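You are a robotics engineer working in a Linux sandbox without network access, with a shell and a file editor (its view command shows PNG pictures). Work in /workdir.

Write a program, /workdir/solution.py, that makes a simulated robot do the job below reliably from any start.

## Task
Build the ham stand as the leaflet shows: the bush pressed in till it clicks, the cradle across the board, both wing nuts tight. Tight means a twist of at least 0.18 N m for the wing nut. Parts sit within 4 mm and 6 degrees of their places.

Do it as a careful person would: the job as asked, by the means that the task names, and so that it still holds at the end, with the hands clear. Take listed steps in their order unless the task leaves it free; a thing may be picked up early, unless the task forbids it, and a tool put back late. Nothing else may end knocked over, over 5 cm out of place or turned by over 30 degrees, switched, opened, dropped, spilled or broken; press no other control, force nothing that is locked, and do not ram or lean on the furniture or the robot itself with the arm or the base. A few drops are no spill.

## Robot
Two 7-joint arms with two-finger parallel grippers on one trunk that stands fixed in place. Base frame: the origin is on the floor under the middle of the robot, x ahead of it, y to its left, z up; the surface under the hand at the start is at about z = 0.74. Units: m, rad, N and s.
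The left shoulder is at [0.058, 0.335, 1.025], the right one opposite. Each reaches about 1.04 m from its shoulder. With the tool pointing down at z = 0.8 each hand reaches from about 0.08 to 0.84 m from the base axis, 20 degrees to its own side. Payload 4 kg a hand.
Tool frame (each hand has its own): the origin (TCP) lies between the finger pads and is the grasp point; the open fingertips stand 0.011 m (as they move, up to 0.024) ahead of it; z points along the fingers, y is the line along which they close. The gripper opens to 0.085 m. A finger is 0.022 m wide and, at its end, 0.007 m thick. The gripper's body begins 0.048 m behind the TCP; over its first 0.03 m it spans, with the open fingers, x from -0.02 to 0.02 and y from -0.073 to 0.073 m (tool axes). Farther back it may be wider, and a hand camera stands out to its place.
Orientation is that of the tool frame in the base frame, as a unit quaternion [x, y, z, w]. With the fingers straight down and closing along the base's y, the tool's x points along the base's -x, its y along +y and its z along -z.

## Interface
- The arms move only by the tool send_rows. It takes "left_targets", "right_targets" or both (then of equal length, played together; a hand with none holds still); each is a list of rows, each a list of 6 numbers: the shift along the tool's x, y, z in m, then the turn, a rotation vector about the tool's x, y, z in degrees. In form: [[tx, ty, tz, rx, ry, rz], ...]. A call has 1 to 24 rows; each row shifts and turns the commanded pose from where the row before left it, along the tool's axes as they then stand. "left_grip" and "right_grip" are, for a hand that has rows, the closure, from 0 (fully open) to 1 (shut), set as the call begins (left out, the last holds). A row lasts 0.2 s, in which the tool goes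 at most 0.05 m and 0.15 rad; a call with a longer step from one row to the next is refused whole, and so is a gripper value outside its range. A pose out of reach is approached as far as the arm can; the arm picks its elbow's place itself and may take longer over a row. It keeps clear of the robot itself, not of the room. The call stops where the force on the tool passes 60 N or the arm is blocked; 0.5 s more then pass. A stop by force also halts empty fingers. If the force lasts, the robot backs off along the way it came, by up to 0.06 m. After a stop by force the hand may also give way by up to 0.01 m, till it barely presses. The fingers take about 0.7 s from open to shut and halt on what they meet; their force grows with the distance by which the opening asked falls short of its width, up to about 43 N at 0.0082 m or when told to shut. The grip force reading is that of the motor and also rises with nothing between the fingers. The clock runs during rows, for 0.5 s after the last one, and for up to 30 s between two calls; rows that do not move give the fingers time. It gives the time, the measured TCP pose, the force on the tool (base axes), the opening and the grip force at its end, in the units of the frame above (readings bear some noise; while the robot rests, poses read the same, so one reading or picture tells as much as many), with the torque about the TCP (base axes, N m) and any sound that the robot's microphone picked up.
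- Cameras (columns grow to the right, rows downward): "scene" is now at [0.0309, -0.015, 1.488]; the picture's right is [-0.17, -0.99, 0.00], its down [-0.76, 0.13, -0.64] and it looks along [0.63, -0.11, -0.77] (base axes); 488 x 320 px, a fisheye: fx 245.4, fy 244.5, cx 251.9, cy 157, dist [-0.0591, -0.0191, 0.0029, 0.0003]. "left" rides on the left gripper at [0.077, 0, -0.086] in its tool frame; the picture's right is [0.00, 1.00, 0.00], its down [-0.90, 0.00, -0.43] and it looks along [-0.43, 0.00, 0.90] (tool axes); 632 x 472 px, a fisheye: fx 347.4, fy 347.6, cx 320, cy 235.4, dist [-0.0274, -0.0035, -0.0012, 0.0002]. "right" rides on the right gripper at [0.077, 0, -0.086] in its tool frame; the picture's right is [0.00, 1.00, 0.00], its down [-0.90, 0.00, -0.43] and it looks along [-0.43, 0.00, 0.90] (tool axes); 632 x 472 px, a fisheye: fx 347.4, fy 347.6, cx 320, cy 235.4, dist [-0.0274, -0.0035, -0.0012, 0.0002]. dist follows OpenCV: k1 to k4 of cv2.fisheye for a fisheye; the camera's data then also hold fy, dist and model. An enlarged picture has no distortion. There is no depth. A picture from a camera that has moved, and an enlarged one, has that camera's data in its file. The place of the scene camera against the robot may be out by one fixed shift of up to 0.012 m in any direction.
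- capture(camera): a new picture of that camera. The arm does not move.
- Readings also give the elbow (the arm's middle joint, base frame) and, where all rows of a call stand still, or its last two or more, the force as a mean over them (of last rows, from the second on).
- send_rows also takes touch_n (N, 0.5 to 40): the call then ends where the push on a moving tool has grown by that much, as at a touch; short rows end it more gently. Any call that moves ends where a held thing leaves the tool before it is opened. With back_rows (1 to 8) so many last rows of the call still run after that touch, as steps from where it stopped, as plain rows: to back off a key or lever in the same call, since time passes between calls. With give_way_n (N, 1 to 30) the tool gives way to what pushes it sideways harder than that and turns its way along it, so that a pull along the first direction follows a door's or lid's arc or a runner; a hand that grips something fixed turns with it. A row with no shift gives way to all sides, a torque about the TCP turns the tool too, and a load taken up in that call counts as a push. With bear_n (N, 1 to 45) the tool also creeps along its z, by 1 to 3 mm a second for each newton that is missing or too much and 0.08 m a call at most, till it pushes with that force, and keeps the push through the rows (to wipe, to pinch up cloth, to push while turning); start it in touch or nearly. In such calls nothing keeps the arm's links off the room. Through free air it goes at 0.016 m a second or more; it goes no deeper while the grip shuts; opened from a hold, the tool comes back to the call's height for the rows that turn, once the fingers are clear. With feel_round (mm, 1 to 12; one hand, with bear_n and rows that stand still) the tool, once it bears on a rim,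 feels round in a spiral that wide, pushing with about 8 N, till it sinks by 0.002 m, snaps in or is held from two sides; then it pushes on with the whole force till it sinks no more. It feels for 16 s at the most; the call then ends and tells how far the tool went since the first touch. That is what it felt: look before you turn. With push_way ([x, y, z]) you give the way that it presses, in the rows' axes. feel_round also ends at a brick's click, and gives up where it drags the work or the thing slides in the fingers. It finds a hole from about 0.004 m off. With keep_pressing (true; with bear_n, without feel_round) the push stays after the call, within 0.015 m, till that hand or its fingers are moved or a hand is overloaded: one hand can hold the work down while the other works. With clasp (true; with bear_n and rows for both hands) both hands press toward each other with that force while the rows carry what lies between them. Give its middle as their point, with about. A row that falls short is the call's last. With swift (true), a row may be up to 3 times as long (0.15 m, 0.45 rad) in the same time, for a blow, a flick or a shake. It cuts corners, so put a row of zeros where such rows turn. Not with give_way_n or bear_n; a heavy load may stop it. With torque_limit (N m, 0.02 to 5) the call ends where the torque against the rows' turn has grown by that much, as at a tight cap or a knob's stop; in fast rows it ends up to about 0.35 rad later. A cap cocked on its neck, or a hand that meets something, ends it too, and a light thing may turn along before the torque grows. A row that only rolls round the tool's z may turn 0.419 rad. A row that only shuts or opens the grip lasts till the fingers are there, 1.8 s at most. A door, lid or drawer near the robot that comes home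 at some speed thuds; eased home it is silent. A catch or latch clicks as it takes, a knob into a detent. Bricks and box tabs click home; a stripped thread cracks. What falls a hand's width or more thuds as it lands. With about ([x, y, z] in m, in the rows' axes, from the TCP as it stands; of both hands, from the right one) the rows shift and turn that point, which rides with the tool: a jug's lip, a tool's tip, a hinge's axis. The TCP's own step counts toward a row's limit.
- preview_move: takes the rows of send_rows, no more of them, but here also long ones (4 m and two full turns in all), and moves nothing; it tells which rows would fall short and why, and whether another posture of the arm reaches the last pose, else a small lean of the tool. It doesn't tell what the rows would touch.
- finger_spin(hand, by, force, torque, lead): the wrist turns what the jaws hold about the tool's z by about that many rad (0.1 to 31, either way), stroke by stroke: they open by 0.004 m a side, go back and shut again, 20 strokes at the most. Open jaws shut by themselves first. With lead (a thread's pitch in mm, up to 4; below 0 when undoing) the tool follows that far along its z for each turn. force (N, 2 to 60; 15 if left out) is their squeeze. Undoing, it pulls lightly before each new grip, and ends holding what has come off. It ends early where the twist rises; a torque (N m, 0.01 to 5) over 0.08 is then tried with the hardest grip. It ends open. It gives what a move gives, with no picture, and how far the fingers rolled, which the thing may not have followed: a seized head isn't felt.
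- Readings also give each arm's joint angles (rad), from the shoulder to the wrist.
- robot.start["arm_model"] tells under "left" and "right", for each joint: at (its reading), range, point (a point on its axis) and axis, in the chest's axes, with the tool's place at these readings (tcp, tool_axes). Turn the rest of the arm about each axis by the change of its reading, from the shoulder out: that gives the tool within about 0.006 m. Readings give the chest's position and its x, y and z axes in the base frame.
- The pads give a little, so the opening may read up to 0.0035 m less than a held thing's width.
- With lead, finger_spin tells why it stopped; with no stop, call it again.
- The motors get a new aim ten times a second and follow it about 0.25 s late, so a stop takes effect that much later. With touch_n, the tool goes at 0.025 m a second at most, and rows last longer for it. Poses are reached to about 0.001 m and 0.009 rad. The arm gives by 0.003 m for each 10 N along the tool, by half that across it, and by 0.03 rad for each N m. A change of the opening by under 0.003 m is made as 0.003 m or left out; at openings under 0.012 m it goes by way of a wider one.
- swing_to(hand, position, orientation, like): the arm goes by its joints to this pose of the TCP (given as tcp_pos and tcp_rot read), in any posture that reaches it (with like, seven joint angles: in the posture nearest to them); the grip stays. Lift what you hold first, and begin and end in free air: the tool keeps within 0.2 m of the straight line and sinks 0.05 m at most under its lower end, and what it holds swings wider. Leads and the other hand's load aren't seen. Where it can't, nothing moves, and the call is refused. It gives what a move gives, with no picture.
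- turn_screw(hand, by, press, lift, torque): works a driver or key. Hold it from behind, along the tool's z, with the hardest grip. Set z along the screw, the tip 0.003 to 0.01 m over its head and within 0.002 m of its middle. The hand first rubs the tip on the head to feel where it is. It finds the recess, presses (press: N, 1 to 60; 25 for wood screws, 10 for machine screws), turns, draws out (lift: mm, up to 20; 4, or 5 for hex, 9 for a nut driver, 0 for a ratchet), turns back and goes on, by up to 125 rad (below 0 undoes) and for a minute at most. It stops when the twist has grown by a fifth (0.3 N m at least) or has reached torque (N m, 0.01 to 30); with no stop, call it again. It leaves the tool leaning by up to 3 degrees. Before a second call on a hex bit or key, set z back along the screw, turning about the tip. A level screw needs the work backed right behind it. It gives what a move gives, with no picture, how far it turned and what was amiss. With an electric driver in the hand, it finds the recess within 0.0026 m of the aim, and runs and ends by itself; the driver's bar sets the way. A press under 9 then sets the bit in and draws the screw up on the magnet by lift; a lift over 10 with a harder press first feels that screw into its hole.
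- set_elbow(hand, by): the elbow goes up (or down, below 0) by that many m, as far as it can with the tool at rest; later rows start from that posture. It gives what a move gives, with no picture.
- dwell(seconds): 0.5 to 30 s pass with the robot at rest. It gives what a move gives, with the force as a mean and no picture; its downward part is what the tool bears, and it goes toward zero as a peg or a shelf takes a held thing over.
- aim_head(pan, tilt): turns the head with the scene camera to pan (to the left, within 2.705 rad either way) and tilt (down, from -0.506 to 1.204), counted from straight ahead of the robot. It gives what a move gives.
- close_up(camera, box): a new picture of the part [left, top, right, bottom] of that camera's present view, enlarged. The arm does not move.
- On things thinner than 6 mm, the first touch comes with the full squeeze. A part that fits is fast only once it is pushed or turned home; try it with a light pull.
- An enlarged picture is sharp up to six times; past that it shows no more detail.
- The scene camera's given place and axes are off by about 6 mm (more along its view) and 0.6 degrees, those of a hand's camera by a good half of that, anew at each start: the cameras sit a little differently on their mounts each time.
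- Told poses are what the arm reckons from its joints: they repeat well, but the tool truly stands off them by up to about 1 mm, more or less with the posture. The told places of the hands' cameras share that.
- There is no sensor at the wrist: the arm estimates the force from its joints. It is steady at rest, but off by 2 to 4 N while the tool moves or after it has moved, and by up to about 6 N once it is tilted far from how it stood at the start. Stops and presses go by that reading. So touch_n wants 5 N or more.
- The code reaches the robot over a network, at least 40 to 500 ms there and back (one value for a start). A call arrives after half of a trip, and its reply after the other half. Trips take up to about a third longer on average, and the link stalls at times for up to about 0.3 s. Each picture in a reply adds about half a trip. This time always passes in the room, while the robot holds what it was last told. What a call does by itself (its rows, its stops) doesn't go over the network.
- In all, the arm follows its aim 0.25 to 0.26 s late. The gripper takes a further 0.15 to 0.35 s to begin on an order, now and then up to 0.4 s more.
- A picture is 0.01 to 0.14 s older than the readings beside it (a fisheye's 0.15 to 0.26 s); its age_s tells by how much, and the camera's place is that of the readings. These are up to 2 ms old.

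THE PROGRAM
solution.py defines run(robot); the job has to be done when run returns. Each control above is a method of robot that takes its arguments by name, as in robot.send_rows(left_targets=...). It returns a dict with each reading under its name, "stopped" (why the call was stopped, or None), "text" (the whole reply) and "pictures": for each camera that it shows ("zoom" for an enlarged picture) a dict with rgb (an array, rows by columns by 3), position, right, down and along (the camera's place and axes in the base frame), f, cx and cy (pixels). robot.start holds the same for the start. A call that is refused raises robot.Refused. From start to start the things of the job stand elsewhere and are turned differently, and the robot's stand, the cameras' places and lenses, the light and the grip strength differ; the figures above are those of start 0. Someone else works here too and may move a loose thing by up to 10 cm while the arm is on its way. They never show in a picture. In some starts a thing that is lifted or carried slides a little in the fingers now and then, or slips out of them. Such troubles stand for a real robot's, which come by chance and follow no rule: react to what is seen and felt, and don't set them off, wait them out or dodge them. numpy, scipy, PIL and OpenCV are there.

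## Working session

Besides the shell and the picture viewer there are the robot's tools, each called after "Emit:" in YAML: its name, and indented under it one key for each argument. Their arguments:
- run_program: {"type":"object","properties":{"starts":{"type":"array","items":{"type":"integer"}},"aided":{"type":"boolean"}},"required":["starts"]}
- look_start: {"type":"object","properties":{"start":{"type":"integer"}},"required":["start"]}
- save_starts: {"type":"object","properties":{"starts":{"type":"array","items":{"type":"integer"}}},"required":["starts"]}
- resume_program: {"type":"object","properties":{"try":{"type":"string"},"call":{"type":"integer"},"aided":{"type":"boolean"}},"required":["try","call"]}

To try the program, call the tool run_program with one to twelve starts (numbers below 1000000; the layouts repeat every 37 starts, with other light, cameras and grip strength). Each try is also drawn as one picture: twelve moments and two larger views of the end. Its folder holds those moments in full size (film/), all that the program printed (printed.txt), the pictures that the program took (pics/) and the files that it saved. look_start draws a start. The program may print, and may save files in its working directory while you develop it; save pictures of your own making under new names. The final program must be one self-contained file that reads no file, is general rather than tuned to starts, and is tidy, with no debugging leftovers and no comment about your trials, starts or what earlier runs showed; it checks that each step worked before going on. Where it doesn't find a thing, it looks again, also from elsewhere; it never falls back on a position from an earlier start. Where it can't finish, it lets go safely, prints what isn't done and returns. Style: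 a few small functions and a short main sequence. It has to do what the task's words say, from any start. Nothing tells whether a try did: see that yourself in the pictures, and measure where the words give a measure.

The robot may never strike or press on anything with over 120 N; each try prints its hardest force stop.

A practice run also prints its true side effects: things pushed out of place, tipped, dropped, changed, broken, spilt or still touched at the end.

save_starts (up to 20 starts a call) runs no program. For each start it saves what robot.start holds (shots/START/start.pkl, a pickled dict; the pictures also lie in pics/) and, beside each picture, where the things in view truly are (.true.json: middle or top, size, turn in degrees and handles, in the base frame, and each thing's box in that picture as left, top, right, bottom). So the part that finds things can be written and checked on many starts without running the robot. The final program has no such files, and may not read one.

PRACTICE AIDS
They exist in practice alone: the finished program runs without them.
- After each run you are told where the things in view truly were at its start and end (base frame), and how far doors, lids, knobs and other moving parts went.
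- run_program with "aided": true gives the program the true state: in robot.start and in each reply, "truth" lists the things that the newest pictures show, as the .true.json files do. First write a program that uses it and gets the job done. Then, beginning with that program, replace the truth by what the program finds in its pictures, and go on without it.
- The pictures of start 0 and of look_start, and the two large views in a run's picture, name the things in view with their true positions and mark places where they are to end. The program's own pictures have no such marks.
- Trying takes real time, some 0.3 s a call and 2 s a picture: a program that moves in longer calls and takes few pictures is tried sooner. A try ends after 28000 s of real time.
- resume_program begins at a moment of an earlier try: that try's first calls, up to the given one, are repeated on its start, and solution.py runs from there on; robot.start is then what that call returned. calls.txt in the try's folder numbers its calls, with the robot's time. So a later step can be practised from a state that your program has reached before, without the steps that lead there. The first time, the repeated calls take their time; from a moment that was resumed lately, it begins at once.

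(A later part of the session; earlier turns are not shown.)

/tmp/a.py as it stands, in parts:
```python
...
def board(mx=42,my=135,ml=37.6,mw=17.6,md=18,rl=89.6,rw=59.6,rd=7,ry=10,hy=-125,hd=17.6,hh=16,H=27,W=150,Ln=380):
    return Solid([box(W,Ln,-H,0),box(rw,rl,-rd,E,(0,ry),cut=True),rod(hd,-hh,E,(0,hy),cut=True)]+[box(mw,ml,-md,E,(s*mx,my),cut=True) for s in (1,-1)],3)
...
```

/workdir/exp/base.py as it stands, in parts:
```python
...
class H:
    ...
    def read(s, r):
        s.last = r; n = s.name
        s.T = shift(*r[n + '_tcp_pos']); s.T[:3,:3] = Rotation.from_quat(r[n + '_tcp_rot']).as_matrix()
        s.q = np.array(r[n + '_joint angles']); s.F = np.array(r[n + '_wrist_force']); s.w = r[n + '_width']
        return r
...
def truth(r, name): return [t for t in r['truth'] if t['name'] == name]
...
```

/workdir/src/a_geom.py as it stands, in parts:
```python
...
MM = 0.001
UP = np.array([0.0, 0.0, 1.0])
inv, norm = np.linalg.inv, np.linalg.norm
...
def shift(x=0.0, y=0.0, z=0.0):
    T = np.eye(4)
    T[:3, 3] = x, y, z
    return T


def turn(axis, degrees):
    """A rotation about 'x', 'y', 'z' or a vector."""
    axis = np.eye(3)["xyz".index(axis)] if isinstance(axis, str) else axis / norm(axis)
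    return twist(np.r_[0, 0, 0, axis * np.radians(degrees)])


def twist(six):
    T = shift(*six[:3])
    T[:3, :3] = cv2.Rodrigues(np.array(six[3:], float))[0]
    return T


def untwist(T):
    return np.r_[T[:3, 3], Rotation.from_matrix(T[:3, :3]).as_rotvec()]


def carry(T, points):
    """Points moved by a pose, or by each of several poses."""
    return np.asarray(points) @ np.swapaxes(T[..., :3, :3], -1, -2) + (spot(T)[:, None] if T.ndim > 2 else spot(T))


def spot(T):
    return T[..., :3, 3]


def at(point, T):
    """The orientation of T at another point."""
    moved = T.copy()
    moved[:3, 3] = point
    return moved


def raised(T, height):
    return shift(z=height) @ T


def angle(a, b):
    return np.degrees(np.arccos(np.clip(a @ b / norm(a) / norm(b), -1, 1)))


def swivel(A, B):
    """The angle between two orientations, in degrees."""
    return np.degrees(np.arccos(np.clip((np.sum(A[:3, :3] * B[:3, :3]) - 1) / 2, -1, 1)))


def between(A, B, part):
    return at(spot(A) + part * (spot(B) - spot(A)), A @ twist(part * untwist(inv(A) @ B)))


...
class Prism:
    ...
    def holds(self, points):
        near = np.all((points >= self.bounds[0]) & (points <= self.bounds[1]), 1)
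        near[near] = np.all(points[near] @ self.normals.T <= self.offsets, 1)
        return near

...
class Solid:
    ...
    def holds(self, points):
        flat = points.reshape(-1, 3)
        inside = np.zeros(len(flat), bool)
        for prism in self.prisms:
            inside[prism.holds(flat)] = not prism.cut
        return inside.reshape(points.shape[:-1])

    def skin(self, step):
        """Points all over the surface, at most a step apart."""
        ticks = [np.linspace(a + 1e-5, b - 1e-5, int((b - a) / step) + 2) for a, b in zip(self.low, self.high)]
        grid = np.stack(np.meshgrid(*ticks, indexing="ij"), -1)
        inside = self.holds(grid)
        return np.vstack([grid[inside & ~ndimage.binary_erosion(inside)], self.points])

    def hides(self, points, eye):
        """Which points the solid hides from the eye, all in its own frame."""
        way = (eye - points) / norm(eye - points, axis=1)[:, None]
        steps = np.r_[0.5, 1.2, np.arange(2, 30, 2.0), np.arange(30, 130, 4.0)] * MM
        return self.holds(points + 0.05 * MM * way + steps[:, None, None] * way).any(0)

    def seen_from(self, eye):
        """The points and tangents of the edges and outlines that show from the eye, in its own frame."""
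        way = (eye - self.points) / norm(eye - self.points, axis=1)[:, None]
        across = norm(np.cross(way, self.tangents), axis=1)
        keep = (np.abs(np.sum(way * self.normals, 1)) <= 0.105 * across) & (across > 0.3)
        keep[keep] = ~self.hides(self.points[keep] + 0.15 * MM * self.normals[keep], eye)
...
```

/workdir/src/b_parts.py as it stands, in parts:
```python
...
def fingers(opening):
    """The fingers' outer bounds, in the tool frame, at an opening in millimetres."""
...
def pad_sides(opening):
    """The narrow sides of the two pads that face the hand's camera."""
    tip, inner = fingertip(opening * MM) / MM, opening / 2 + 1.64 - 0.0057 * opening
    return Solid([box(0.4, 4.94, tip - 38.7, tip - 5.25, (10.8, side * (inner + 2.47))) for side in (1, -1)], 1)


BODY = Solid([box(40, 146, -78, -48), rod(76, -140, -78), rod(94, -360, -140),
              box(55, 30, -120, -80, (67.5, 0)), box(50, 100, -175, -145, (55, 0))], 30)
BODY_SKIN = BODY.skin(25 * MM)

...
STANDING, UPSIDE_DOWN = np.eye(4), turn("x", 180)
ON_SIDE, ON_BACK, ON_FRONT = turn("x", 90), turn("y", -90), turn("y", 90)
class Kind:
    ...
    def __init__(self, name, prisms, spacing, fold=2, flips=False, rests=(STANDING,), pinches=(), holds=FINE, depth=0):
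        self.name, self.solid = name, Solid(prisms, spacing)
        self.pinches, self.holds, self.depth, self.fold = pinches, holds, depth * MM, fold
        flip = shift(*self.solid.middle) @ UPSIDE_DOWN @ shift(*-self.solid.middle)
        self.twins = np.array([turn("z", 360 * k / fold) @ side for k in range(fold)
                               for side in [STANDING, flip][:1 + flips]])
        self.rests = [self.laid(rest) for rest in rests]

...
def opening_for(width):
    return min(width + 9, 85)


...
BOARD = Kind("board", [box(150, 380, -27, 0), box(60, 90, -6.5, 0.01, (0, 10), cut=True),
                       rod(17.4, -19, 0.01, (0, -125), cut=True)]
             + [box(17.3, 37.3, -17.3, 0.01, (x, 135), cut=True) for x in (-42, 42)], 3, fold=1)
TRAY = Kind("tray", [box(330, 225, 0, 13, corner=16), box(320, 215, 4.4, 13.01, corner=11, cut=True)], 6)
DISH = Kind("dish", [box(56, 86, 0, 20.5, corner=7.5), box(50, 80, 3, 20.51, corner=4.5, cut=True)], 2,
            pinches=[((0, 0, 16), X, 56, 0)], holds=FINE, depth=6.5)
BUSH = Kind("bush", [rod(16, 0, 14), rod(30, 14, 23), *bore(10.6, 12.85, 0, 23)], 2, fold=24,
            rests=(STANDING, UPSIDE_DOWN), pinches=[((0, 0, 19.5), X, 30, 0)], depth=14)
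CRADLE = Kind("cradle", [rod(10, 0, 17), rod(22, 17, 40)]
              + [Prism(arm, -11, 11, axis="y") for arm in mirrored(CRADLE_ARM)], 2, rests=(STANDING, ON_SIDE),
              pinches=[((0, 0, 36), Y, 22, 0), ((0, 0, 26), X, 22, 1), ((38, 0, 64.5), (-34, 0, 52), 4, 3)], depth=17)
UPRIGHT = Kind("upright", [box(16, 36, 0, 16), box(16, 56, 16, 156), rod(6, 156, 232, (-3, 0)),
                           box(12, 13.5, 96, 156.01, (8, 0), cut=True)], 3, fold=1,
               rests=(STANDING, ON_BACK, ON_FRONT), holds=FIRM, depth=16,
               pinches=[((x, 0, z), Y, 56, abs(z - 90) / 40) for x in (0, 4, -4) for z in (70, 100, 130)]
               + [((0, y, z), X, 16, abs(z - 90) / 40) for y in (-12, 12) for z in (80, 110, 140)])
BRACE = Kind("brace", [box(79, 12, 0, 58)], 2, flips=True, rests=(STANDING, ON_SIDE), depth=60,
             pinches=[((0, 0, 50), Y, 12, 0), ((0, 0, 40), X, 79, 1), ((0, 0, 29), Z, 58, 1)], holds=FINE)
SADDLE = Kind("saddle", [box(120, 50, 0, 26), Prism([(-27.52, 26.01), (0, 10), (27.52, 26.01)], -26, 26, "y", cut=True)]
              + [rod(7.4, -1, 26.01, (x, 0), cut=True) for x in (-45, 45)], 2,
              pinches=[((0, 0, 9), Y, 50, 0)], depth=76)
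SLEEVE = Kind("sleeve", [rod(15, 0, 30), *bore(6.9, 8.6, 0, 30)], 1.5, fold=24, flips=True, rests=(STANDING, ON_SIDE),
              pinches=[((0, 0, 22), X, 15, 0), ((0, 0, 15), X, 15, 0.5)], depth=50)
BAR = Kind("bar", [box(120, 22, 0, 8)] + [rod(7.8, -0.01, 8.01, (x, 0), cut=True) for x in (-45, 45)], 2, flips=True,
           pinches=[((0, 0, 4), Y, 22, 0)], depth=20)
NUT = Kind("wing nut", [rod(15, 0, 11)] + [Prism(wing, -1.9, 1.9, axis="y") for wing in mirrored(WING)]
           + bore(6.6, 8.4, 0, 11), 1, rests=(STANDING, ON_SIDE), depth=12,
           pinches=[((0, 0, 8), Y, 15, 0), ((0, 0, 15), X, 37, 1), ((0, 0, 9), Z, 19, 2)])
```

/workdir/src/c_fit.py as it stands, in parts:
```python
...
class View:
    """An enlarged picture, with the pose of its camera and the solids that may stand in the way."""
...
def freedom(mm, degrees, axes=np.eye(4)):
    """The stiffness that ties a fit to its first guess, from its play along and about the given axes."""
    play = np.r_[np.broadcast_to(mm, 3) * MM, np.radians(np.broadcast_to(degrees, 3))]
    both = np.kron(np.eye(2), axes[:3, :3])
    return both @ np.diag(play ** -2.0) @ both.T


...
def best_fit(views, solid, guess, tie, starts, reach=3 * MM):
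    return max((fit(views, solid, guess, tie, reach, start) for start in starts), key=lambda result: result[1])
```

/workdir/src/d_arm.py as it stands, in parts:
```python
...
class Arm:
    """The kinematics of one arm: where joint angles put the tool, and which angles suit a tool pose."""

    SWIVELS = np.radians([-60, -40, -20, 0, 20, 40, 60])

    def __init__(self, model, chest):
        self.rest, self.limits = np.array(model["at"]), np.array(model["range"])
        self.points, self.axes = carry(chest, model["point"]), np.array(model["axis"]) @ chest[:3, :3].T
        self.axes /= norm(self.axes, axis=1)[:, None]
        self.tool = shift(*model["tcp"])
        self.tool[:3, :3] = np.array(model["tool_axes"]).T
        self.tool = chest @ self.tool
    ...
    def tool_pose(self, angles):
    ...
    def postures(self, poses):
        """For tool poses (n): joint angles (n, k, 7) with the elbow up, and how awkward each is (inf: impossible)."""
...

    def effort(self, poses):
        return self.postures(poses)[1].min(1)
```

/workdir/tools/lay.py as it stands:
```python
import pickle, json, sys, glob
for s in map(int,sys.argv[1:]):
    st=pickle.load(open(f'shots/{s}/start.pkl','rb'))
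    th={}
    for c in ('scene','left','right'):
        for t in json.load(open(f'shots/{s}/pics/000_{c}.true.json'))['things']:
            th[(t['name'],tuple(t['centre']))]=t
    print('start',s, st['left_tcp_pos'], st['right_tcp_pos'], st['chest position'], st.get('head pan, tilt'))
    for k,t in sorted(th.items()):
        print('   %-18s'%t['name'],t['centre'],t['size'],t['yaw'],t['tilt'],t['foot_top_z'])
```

```bash
cd /workdir && python3 - <<'EOF'
p='src/a_geom.py'; s=open(p).read()
s=s.replace('''        way = (eye - points) / norm(eye - points, axis=1)[:, None]
        steps = np.r_[0.5, 1.2, np.arange(2, 30, 2.0), np.arange(30, 130, 4.0)] * MM
        return self.holds(points + 0.05 * MM * way + steps[:, None, None] * way).any(0)
''','''        way = (eye - points) / norm(eye - points, axis=1)[:, None]
        with np.errstate(divide="ignore", invalid="ignore"):
            ends = np.sort([(self.low - points) / way, (self.high - points) / way], 0)
        first, last = np.maximum(ends[0].max(1), 0), np.minimum(ends[1].min(1), norm(eye - points, axis=1))
        hidden = first < last
        steps = first[hidden] + 0.5 * MM + np.linspace(0, 1, 40)[:, None] ** 1.5 * (last - first)[hidden]
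        hidden[hidden] = self.holds(points[hidden] + steps[..., None] * way[hidden]).any(0)
        return hidden
''')
open(p,'w').write(s)
p='src/b_parts.py'; s=open(p).read()
s=s.replace("fold=24","fold=12")
s=s.replace('''BODY_SKIN = BODY.skin(25 * MM)''','''BODY_SKIN = BODY.points[::3]''')
open(p,'w').write(s)
p='src/d_arm.py'; s=open(p).read()
s=s.replace("SWIVELS = np.radians([-60, -40, -20, 0, 20, 40, 60])","SWIVELS = np.radians([-50, -25, 0, 25, 50])")
s=s.replace('''
    def effort(self, poses):
        return self.postures(poses)[1].min(1)
''','''
    def posture(self, poses, near, keep=0.2):
        """The joint angles for the first of some poses that suit them all, and how awkward they are."""
        angles, cost = self.postures(np.array(poses))
        cost = cost.max(0)
        best = np.argmin(np.minimum(cost, 9) + keep * np.abs(angles[0] - near).sum(1))
        return angles[0, best], cost[best]
''')
open(p,'w').write(s)
EOF
cat > src/e_hand.py <<'EOF'


# ---------------------------------------------------------------- the things on the table

TABLE = 0.74


class Thing:
    """A thing of some kind at a pose; a part also has a seat on the board and the parts that bear it there."""

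    def __init__(self, kind, seat=None, bearers=(), pose=None):
        self.kind, self.seat, self.bearers, self.pose = kind, seat, bearers, pose
        self.fitted = False

    @property
    def middle(self):
        return carry(self.pose, self.kind.solid.middle)


class Relief:
    """The height of whatever stands on the table, to the millimetre."""

    CORNER, SHAPE = np.array([0.1, -0.9]), (1200, 1800)

    def __init__(self, things):
        self.things = [thing for thing in things if thing.pose is not None]
        points = np.vstack([np.zeros((0, 3))] + [carry(thing.pose, thing.kind.skin) for thing in self.things])
        points = points[np.argsort(points[:, 2])]
        self.maps = {0: np.full(self.SHAPE, TABLE, np.float32)}
        self.maps[0][self.cells(points)] = np.maximum(points[:, 2], TABLE)

    def cells(self, points):
        return tuple(np.clip((points[..., i] - self.CORNER[i]) / MM, 0, self.SHAPE[i] - 1).astype(np.int32) for i in (0, 1))

    def height(self, points, margin=1):
        """The greatest height within a margin (mm) of each point."""
        if margin not in self.maps:
            self.maps[margin] = cv2.dilate(self.maps[0], np.ones((2 * margin + 1,) * 2, np.uint8))
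        return self.maps[margin][self.cells(points)]

    def room(self, poses, points, margin):
        """For each pose, how far the points that it carries stay above everything within the margin."""
        points = carry(poses.astype(np.float32), points.astype(np.float32))
        return (points[..., 2] - self.height(points, margin)).min(-1)


class Trouble(Exception):
    """A step did not go as it should."""


# ---------------------------------------------------------------- hands

CAMERA = shift(0.077, 0, -0.086) @ turn("y", -25.56) @ turn("z", 90)
DOWN = turn("y", 180)


def backed(T, distance):
    return T @ shift(z=-distance)


class Hand:
    """One arm with its gripper and camera. It keeps its measured pose, its aim and what it holds."""

    def __init__(self, robot, name):
        self.robot, self.name, start = robot, name, robot.start
        chest = shift(*start["chest position"])
        chest[:3, :3] = np.array(start["chest axes"]).T
        self.arm, self.lens, self.mount = Arm(start["arm_model"][name], chest), start["pictures"][name], CAMERA
        self.home = shift(*self.arm.shoulder + [0.36, np.sign(self.arm.shoulder[1]) * 0.1, 0.06]) @ turn("z", 180) @ DOWN
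        self.load = self.in_hand = None
        self.note(start)

    def note(self, reply, aim=None):
        """Takes in the readings. The aim counts where the tool got there; gives whether the call ran to its end."""
        rot, place, self.angles, self.width, self.force = (np.array(reply[f"{self.name}_{key}"]) for key in (
            "tcp_rot", "tcp_pos", "joint angles", "width", "wrist_force"))
        self.pose, self.reply = twist(np.r_[place, Rotation.from_quat(rot).as_rotvec()]), reply
        reached = aim is not None and not reply["stopped"] and norm(spot(aim) - place) < 12 * MM
        self.aim = aim if reached else self.pose
        return reached

    def send(self, rows, aim, **options):
        options[self.name + "_targets"] = np.c_[np.array(rows)[:, :3], np.degrees(np.array(rows)[:, 3:])].tolist()
        return self.note(self.robot.send_rows(**options), aim)

    def glide(self, T, pace=30 * MM, **options):
        """Goes straight to a pose, by so much a row; gives whether it got there."""
        count = int(max(norm(spot(T) - spot(self.aim)) / pace, swivel(T, self.aim) / 7)) + 1
        path = [between(self.aim, T, part) for part in np.linspace(0, 1, count + 1)]
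        for first in range(0, count, 24):
            leg = path[first:first + 25]
            if not self.send([untwist(inv(a) @ b) for a, b in zip(leg, leg[1:])], leg[-1], **options):
                return False
        return True

    def go(self, T, **options):
        if not self.glide(T, **options):
            raise Trouble(f"the {self.name} arm was held up")

    def open(self, opening):
        """Sets the opening, in millimetres."""
        if abs(self.width / MM - opening) > 1.5 or not opening:
            self.send([np.zeros(6)], self.aim, **{self.name + "_grip": float(max(0, 1 - opening / 85.3))})

    def hull(self):
        """Points on the hand and its load, in the tool frame."""
        load = carry(self.in_hand, self.load.kind.solid.points[::4]) if self.load else np.zeros((0, 3))
        return np.vstack([fingers(round(self.width / MM)).points[::2], BODY_SKIN, load])

    def can_glide(self, A, B, relief, near):
        path = np.array([between(A, B, part) for part in np.linspace(0, 1, 9)])
        room = relief.room(path, self.hull(), 3)
        angles, cost = self.arm.posture(path[::-1], near, 5)
        return np.isfinite(cost) and np.abs(angles - near).max() < 1.5 and room.min() >= min(room[[0, -1]].min(), 4 * MM)

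    def can_swing(self, A, B, first, last, relief):
        part = np.linspace(0, 1, 60)[:, None]
        path = self.arm.tool_pose(first + part * (last - first))
        path[:, :3, 3] += (1 - part) * (spot(A) - spot(path[0])) + part * (spot(B) - spot(path[-1]))
        stray = norm(spot(path) - spot(A) - part * (spot(B) - spot(A)), axis=1).max()
        sinks = min(A[2, 3], B[2, 3]) - path[:, 2, 3].min()
        return stray < 0.19 and sinks < 0.045 and relief.room(path, self.hull(), 20).min() > 20 * MM

    def withdrawn(self, T, height):
        """The pose raised, and drawn towards the shoulder as far as the arm's length asks."""
        way = spot(backed(raised(T, height), self.arm.lengths[2])) - self.arm.shoulder
        excess = norm(way[:2]) - np.sqrt(max(0.71 ** 2 - way[2] ** 2, 0))
        return shift(*-way[:2] / norm(way[:2]) * np.clip(excess, 0, height), height) @ T

    def travel(self, T, relief, then=(), detour=True):
        """Goes through free air to a pose, in a posture that also suits the poses that follow."""
        angles = self.arm.posture([T, *then], self.angles)[0]
        if np.abs(angles - self.angles).max() < 0.7 and self.can_glide(self.aim, T, relief, self.angles):
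            return self.go(T)
        for up, down in sorted(product(np.arange(0, 0.3, 0.04), repeat=2), key=sum):
            A, B = self.withdrawn(self.aim, up), self.withdrawn(T, down)
            first = self.arm.posture([A], self.angles, 5)[0] if up else self.angles
            last, cost = self.arm.posture([B], angles, 5)
            if (np.isfinite(cost) and self.can_swing(A, B, first, last, relief) and self.can_glide(B, T, relief, last)
                    and (not up or self.can_glide(self.aim, A, relief, self.angles))):
                if up:
                    self.go(A)
                if self.swing(B, last):
                    return self.go(T) if down else None
                break
        if not detour:
            raise Trouble(f"the {self.name} arm finds no free way")
        via = self.withdrawn(between(self.aim, T, 0.5), 0.02)
        via = at((spot(via) + spot(self.home)) / 2 * [1, 1, 0] + [0, 0, 1.1], via)
        self.travel(via if np.isfinite(self.arm.posture([via], angles)[1]) else self.home, relief, detour=False)
        self.travel(T, relief, then, detour=False)

    def swing(self, T, angles):
        """Goes to a pose by the joints; gives whether the robot took the order."""
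        try:
            reply = self.robot.swing_to(hand=self.name, position=spot(T).tolist(), like=angles.tolist(),
                                        orientation=Rotation.from_matrix(T[:3, :3]).as_quat().tolist())
        except self.robot.Refused:
            return False
        if not self.note(reply, T):
            raise Trouble(f"the {self.name} arm was held up")
        return True

    def view(self, points, others=(), widest=330):
        """An enlarged picture round some points, in which the fingers, the load and other things may be in the way."""
        eye = self.pose @ self.mount
        blockers = [(fingers(round(self.width / MM)), self.pose), (BODY, self.pose)]
        blockers += [(thing.kind.solid, thing.pose) for thing in others]
        return View(close_up(self.robot, self.name, self.lens, carry(inv(eye), points), widest), eye, blockers)

    def calibrate(self):
        """Finds how the camera sits on the hand from where it sees the finger pads."""
        views, pads = [], []
        for opening in (21, 76):
            self.open(opening)
            pads.append(pad_sides(self.width / MM))
            corners = carry(inv(CAMERA), pads[-1].points)
            views.append(View(close_up(self.robot, self.name, self.lens, corners, 330, 30), np.eye(4)))
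        starts = [shift(x * MM, y * MM) @ inv(CAMERA) for x, y in product((-6, -2, 2, 6), repeat=2)]
        T, match = best_fit(views, pads, inv(CAMERA), freedom(4, 0.3), starts, 4 * MM)
        if match > 0.6:
            self.mount = inv(T)
        return match


def close_up(robot, camera, lens, points, widest, border=12):
    """The camera's enlarged picture round points that are given in its own frame."""
    aside = norm(points[:, :2], axis=1, keepdims=True) + 1e-9
    off_axis = np.arctan2(aside, points[:, 2:])
    pixels = lens["f"] * points[:, :2] / aside * off_axis * (1 + lens["dist"][0] * off_axis ** 2) + [lens["cx"], lens["cy"]]
    size = np.array(lens["rgb"].shape[1::-1])
    low, high = np.clip(pixels.min(0), 0, size), np.clip(pixels.max(0), 0, size)
    side = np.clip((high - low).max() + 2 * border, size[0] / 6, min(widest, size[1]))
    corner = np.clip((low + high - side) / 2, 0, size - side)
    return robot.close_up(camera=camera, box=np.r_[corner, corner + side].astype(int).tolist())["pictures"]["zoom"]
EOF
cat > src/f_plan.py <<'EOF'


# ---------------------------------------------------------------- choosing grips

STANDOFF = 0.05


def clearance(relief, tools, width):
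    """What it costs in nearness to other things to open, come in and close at these tool poses (inf: a collision)."""
    points = np.vstack([fingers(opening).points for opening in (width, opening_for(width))])
    points = points[(points[:, 2] > 0) | (np.arange(len(points)) % 3 == 0)]
    cost = np.full(len(tools), np.inf)
    free = np.flatnonzero(relief.room(tools, points[::9], 1) > MM)
    for hull, margin, least in ((BODY_SKIN, 9, 7 * MM), (points, 1, MM)):
        for distance in (0, STANDOFF):
            free = free[relief.room(backed(tools[free], distance), hull, margin) > least]
    cost[free] = np.clip(1 - relief.room(tools[free], points, 3) / (3.5 * MM), 0, 1) * 1.5
    return cost


def grip_costs(hand, kind, pose, relief, rise):
    """How awkward each grip is for a hand with the part at a pose, and the twin of the pose that makes it so."""
    grips, widths, dislike = kind.grips
    twins = pose @ kind.twins
    tools = twins[:, None] @ grips
    cost = (np.arccos(np.clip(-tools[..., 2, 2], -1, 1)) / np.radians(50)) ** 2
    wrist = spot(backed(tools, hand.arm.lengths[2]))
    cost[(cost > 3.5) | (norm(wrist - hand.arm.shoulder, axis=-1) > 0.75) | (wrist[..., 0] < 0.24)] = np.inf
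    for width in np.unique(widths):
        some = np.isfinite(cost) & (widths == width)
        cost[some] += clearance(relief, tools[some], width)
    some = np.isfinite(cost)
    stages = (tools[some], raised(tools[some], rise), backed(tools[some], STANDOFF))
    cost[some] += np.max([hand.arm.postures(stage)[1] for stage in stages], 0).min(1)
    return cost.min(0) + dislike, twins[cost.argmin(0)]


def rise_over(kind):
    """How far a part is raised to come clear of its seat."""
    return kind.depth + 20 * MM


def plan(hands, thing, seat, stops, relief, shunned):
    """The next move of a part on the cheapest way to its seat, directly or by stops on the table.

    Gives the hand, the grip's number, the part's pose as that grip counts it, the pose to put it in
    and whether that is the seat.
    """
    kind = thing.kind

    def table(pose, rise):
        costs, twins = zip(*(grip_costs(hand, kind, pose, relief, rise) for hand in hands))
        return np.array(costs), np.array(twins)

    (taking, sources), ends = table(thing.pose, 35 * MM), [table(seat, rise_over(kind))]
    for hand, grip in shunned:
        taking[hands.index(hand), grip] += 4
    if (taking + ends[0][0]).min() > 9:
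        ends += [table(stop, 35 * MM) for stop in stops]
    putting = np.array([costs for costs, _ in ends])
    left = np.r_[0, np.full(len(ends) - 1, np.inf)]
    for _ in range(3):
        onward = (putting + left[:, None, None]).min(0)
        left[1:] = (putting[1:] + onward).min((1, 2)) + 5
    total = taking + putting + left[:, None, None]
    if not np.isfinite(total.min()):
        raise Trouble(f"no hand can bring the {kind.name} to its place")
    end, h, grip = np.unravel_index(total.argmin(), total.shape)
    return hands[h], grip, sources[h, grip], ends[end][1][h, grip], end == 0


def stops_for(kind, board, relief):
    """Free places in front of the board to put a part down in, in every way that it can lie."""
    stops = []
    for y in np.clip([0.03, -0.04, 0.1], board.pose[1, 3] - 0.13, board.pose[1, 3] + 0.13):
        for rest in kind.rests:
            span = 360 // kind.fold if abs(rest[2, 2]) > 0.9 else 180 if kind.flips else 360
            stops += [shift(board.pose[0, 3] - 0.15, y, TABLE) @ turn("z", yaw) @ rest for yaw in range(0, span, 30)]
    room = relief.room(np.array(stops), kind.solid.points[::4], 15)
    return [stop for stop, free in zip(stops, room > -0.5 * MM) if free]
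EOF
cat > /tmp/truth.py <<'EOF'
def truth_things(ts):
    """dev: poses from truth entries"""
    out=[]
    for t in ts:
        n=t['name']; c=np.array(t['centre']); R=turn('z',t['yaw']); lo,hi=t['foot_top_z']; tilt=t['tilt']
        def mid(kind,R): return shift(*c)@R@shift(*-kind.solid.middle)
        if n=='ham stand board': out.append((BOARD,shift(c[0],c[1],0.767)@turn('z',t['yaw']+90)))
        elif 'tray' in n: out.append((TRAY,shift(c[0],c[1],0.74)@turn('z',t['yaw']+90)))
        elif n=='upright': out.append((UPRIGHT,mid(UPRIGHT,turn('z',t['yaw']-90)@ON_BACK)))
        elif n=='spacer sleeve': out.append((SLEEVE,mid(SLEEVE,R)))
        elif n=='brace panel': out.append((BRACE,mid(BRACE,turn('z',90)@ON_SIDE)))
        elif n=='hoof saddle': out.append((SADDLE,mid(SADDLE,turn('z',t['yaw']+90))))
        elif n=='clamp bar': out.append((BAR,mid(BAR,turn('z',t['yaw']+90))))
        elif n=='hip cradle': out.append((CRADLE,mid(CRADLE,turn('z',t['yaw']+90)@(ON_SIDE if tilt>45 else STANDING))))
        elif n=='drip dish': out.append((DISH,mid(DISH,turn('z',t['yaw']+90))))
        elif n=='swivel bush': out.append((BUSH,mid(BUSH,R)))
        elif n=='wing nut': out.append((NUT,mid(NUT,R@(ON_SIDE if tilt>45 else STANDING))))
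    return out
EOF
cp /tmp/truth.py tools/truth.py
cat > tools/plan_test.py <<'EOF'
exec(open('/workdir/tools/geo.py').read()); exec(open('/workdir/tools/truth.py').read())
class R: pass
SEATS=[(DISH,shift(0,.01,-.0065)),(BUSH,shift(0,-.125,-.014)),(CRADLE,shift(0,-.125,-.008)),(UPRIGHT,shift(.042,.135,-.016)@turn('z',180)),(UPRIGHT,shift(-.042,.135,-.016)),
(BRACE,shift(0,.135,.08)),(SADDLE,shift(0,.135,.14)),(SLEEVE,shift(.045,.135,.166)),(SLEEVE,shift(-.045,.135,.166)),(BAR,shift(0,.135,.196)),(NUT,shift(.045,.135,.204)),(NUT,shift(-.045,.135,.204))]
for s in map(int,sys.argv[1:]):
    st,ts=load(s); r=R(); r.start=st; hands=[Hand(r,'left'),Hand(r,'right')]
    things=[Thing(k,pose=p) for k,p in truth_things(ts)]; board=[t for t in things if t.kind is BOARD][0]
    print('start',s,spot(board.pose))
    for kind,seat in SEATS:
        c=[t for t in things if t.kind is kind and not t.fitted]
        if not c: print(' no',kind.name); continue
        t=c[0]; t0=time.time(); txt=''
        for n in range(4):
            rel=Relief([o for o in things if o is not t])
            try: h,g,src,dst,last=plan(hands,t,board.pose@seat,stops_for(kind,board,rel),rel,[])
            except Trouble as e: txt+=' FAIL'; break
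            G=kind.grips[0][g]; a,b=src@G,dst@G
            txt+=' | %s w%d tilt %.0f>%.0f c%.1f/%.1f'%(h.name[0],kind.grips[1][g],angle(a[:3,2],-UP),angle(b[:3,2],-UP),grip_costs(h,kind,t.pose,rel,.035)[0][g],grip_costs(h,kind,dst,rel,rise_over(kind) if last else .035)[0][g])
            t.pose=dst
            if last: break
        t.pose=board.pose@seat; t.fitted=True
        print('  %-9s %.1fs'%(kind.name,time.time()-t0),txt)
EOF
python3 tools/lay.py 0 1 2 3 4 5 6 7 8 9 10 11 12 13 14 15 16 17 18 19 | grep "ham stand" | awk '{print NR-1,$4,$5}' | tr '\n' ';'; python3 tools/plan_test.py 0 3
```

```text
0 [0.725, 0.07,;1 [0.575, 0.07,;2 [0.843, 0.001,;3 [0.575, -0.03,;4 [0.861, 0.01,;5 [0.675, 0.02,;6 [0.96, 0.025,;7 [0.625, 0.07,;8 [0.625, 0.17,;9 [0.575, 0.12,;10 [0.675, 0.02,;11 [0.575, 0.17,;12 [0.854, 0.265,;13 [0.625, 0.02,;14 [0.888, 0.001,;15 [0.725, 0.02,;16 [0.675, 0.07,;17 [0.675, 0.02,;18 [0.625, 0.07,;19 [0.625, -0.03,;20 [0.725, 0.12,;21 [0.575, 0.02,;22 [0.85, -0.097,;23 [0.625, 0.17,;24 [0.675, 0.07,;25 [0.725, 0.12,;start 0 [0.725 0.07  0.767]
  dish      0.8s  | r w56 tilt 30>30 c2.1/2.5
  bush      0.7s  | r w30 tilt 15>15 c1.8/2.5Traceback (most recent call last):
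  File "/workdir/tools/plan_test.py", line 15, in <module>
    try: h,g,src,dst,last=plan(hands,t,board.pose@seat,stops_for(kind,board,rel),rel,[])
                                                       ~~~~~~~~~^^^^^^^^^^^^^^^^
  File "/workdir/src/f_plan.py", line 77, in stops_for
    span = 360 // kind.fold if abs(rest[2, 2]) > 0.9 else 180 if kind.flips else 360
                                                                 ^^^^^^^^^^
AttributeError: 'Kind' object has no attribute 'flips'. Did you mean: 'grips'?
```

```bash
cd /workdir && sed -i 's/self.pinches, self.holds, self.depth, self.fold = pinches, holds, depth \* MM, fold/self.pinches, self.holds, self.depth, self.fold, self.flips = pinches, holds, depth * MM, fold, flips/' src/b_parts.py && python3 tools/plan_test.py 0 3 6
```

```text
start 0 [0.725 0.07  0.767]
  dish      0.7s  | r w56 tilt 30>30 c2.1/2.5
  bush      0.6s  | r w30 tilt 15>15 c1.8/2.5
  cradle    1.3s  | r w22 tilt 15>15 c0.5/0.5
  upright   1.8s  | l w56 tilt 0>90 c0.6/4.6
  upright   0.9s  | l w56 tilt 0>90 c0.6/3.9 | l w16 tilt 30>30 c1.1/1.1
  brace     1.3s  | r w58 tilt 0>90 c1.4/5.4
  saddle    0.8s  | r w50 tilt 0>0 c1.9/0.7 | l w50 tilt 15>15 c1.3/1.3
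  sleeve    1.8s  | l w15 tilt 30>30 c0.6/0.6
  sleeve    0.9s  | l w15 tilt 15>15 c0.4/0.4
  bar       0.4s  | r w22 tilt 45>45 c2.1/3.1
  wing nut  3.0s  | r w37 tilt 0>0 c2.2/1.9 | r w37 tilt 60>30 c4.8/3.1 | l w15 tilt 15>15 c1.6/2.1
  wing nut  0.1s  | r w37 tilt 0>90 c2.2/4.9
start 3 [0.675 0.02  0.767]
  dish      0.1s  | r w56 tilt 15>15 c0.8/1.4
  bush      0.2s  | r w30 tilt 0>0 c1.4/1.4
  cradle    0.1s  | r w22 tilt 0>0 c0.3/0.3
  upright   0.1s  | l w56 tilt 0>90 c0.6/4.8
  upright   0.9s  | l w56 tilt 0>90 c0.6/3.9 | l w16 tilt 30>30 c1.1/1.1
  brace     0.1s  | r w58 tilt 0>90 c1.4/4.7
  saddle    0.1s  | r w50 tilt 30>30 c2.2/2.5
  sleeve    0.9s  | l w15 tilt 15>15 c0.4/0.4
  sleeve    1.0s  | l w15 tilt 0>0 c0.3/0.3
  bar       0.1s  | r w22 tilt 30>30 c1.7/1.8
  wing nut  0.1s  | l w15 tilt 15>15 c1.8/1.7
  wing nut  0.1s  | r w37 tilt 0>90 c2.3/4.9
start 6 [0.575 0.12  0.767]
  dish      0.1s  | r w56 tilt 0>0 c0.6/1.2
  bush      0.2s  | l w30 tilt 0>0 c1.8/1.4
  cradle    0.1s  | r w22 tilt 0>0 c0.3/0.3
  upright   0.8s  | l w56 tilt 30>60 c1.0/2.1 | l w16 tilt 30>30 c1.4/1.1
  upright   0.8s  | l w56 tilt 30>60 c1.0/2.1 | r w16 tilt 30>30 c1.1/1.1
  brace     0.2s  | r w58 tilt 0>90 c1.5/4.7
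  saddle    0.1s  | l w50 tilt 15>15 c1.8/0.9
  sleeve    1.3s  | l w15 tilt 15>15 c0.4/0.4
  sleeve    1.4s  | l w15 tilt 0>0 c0.3/0.3
  bar       0.1s  | l w22 tilt 30>30 c1.6/1.4
  wing nut  0.1s  | l w37 tilt 0>90 c2.7/5.7
  wing nut  0.1s  | l w37 tilt 0>90 c2.2/5.0
```

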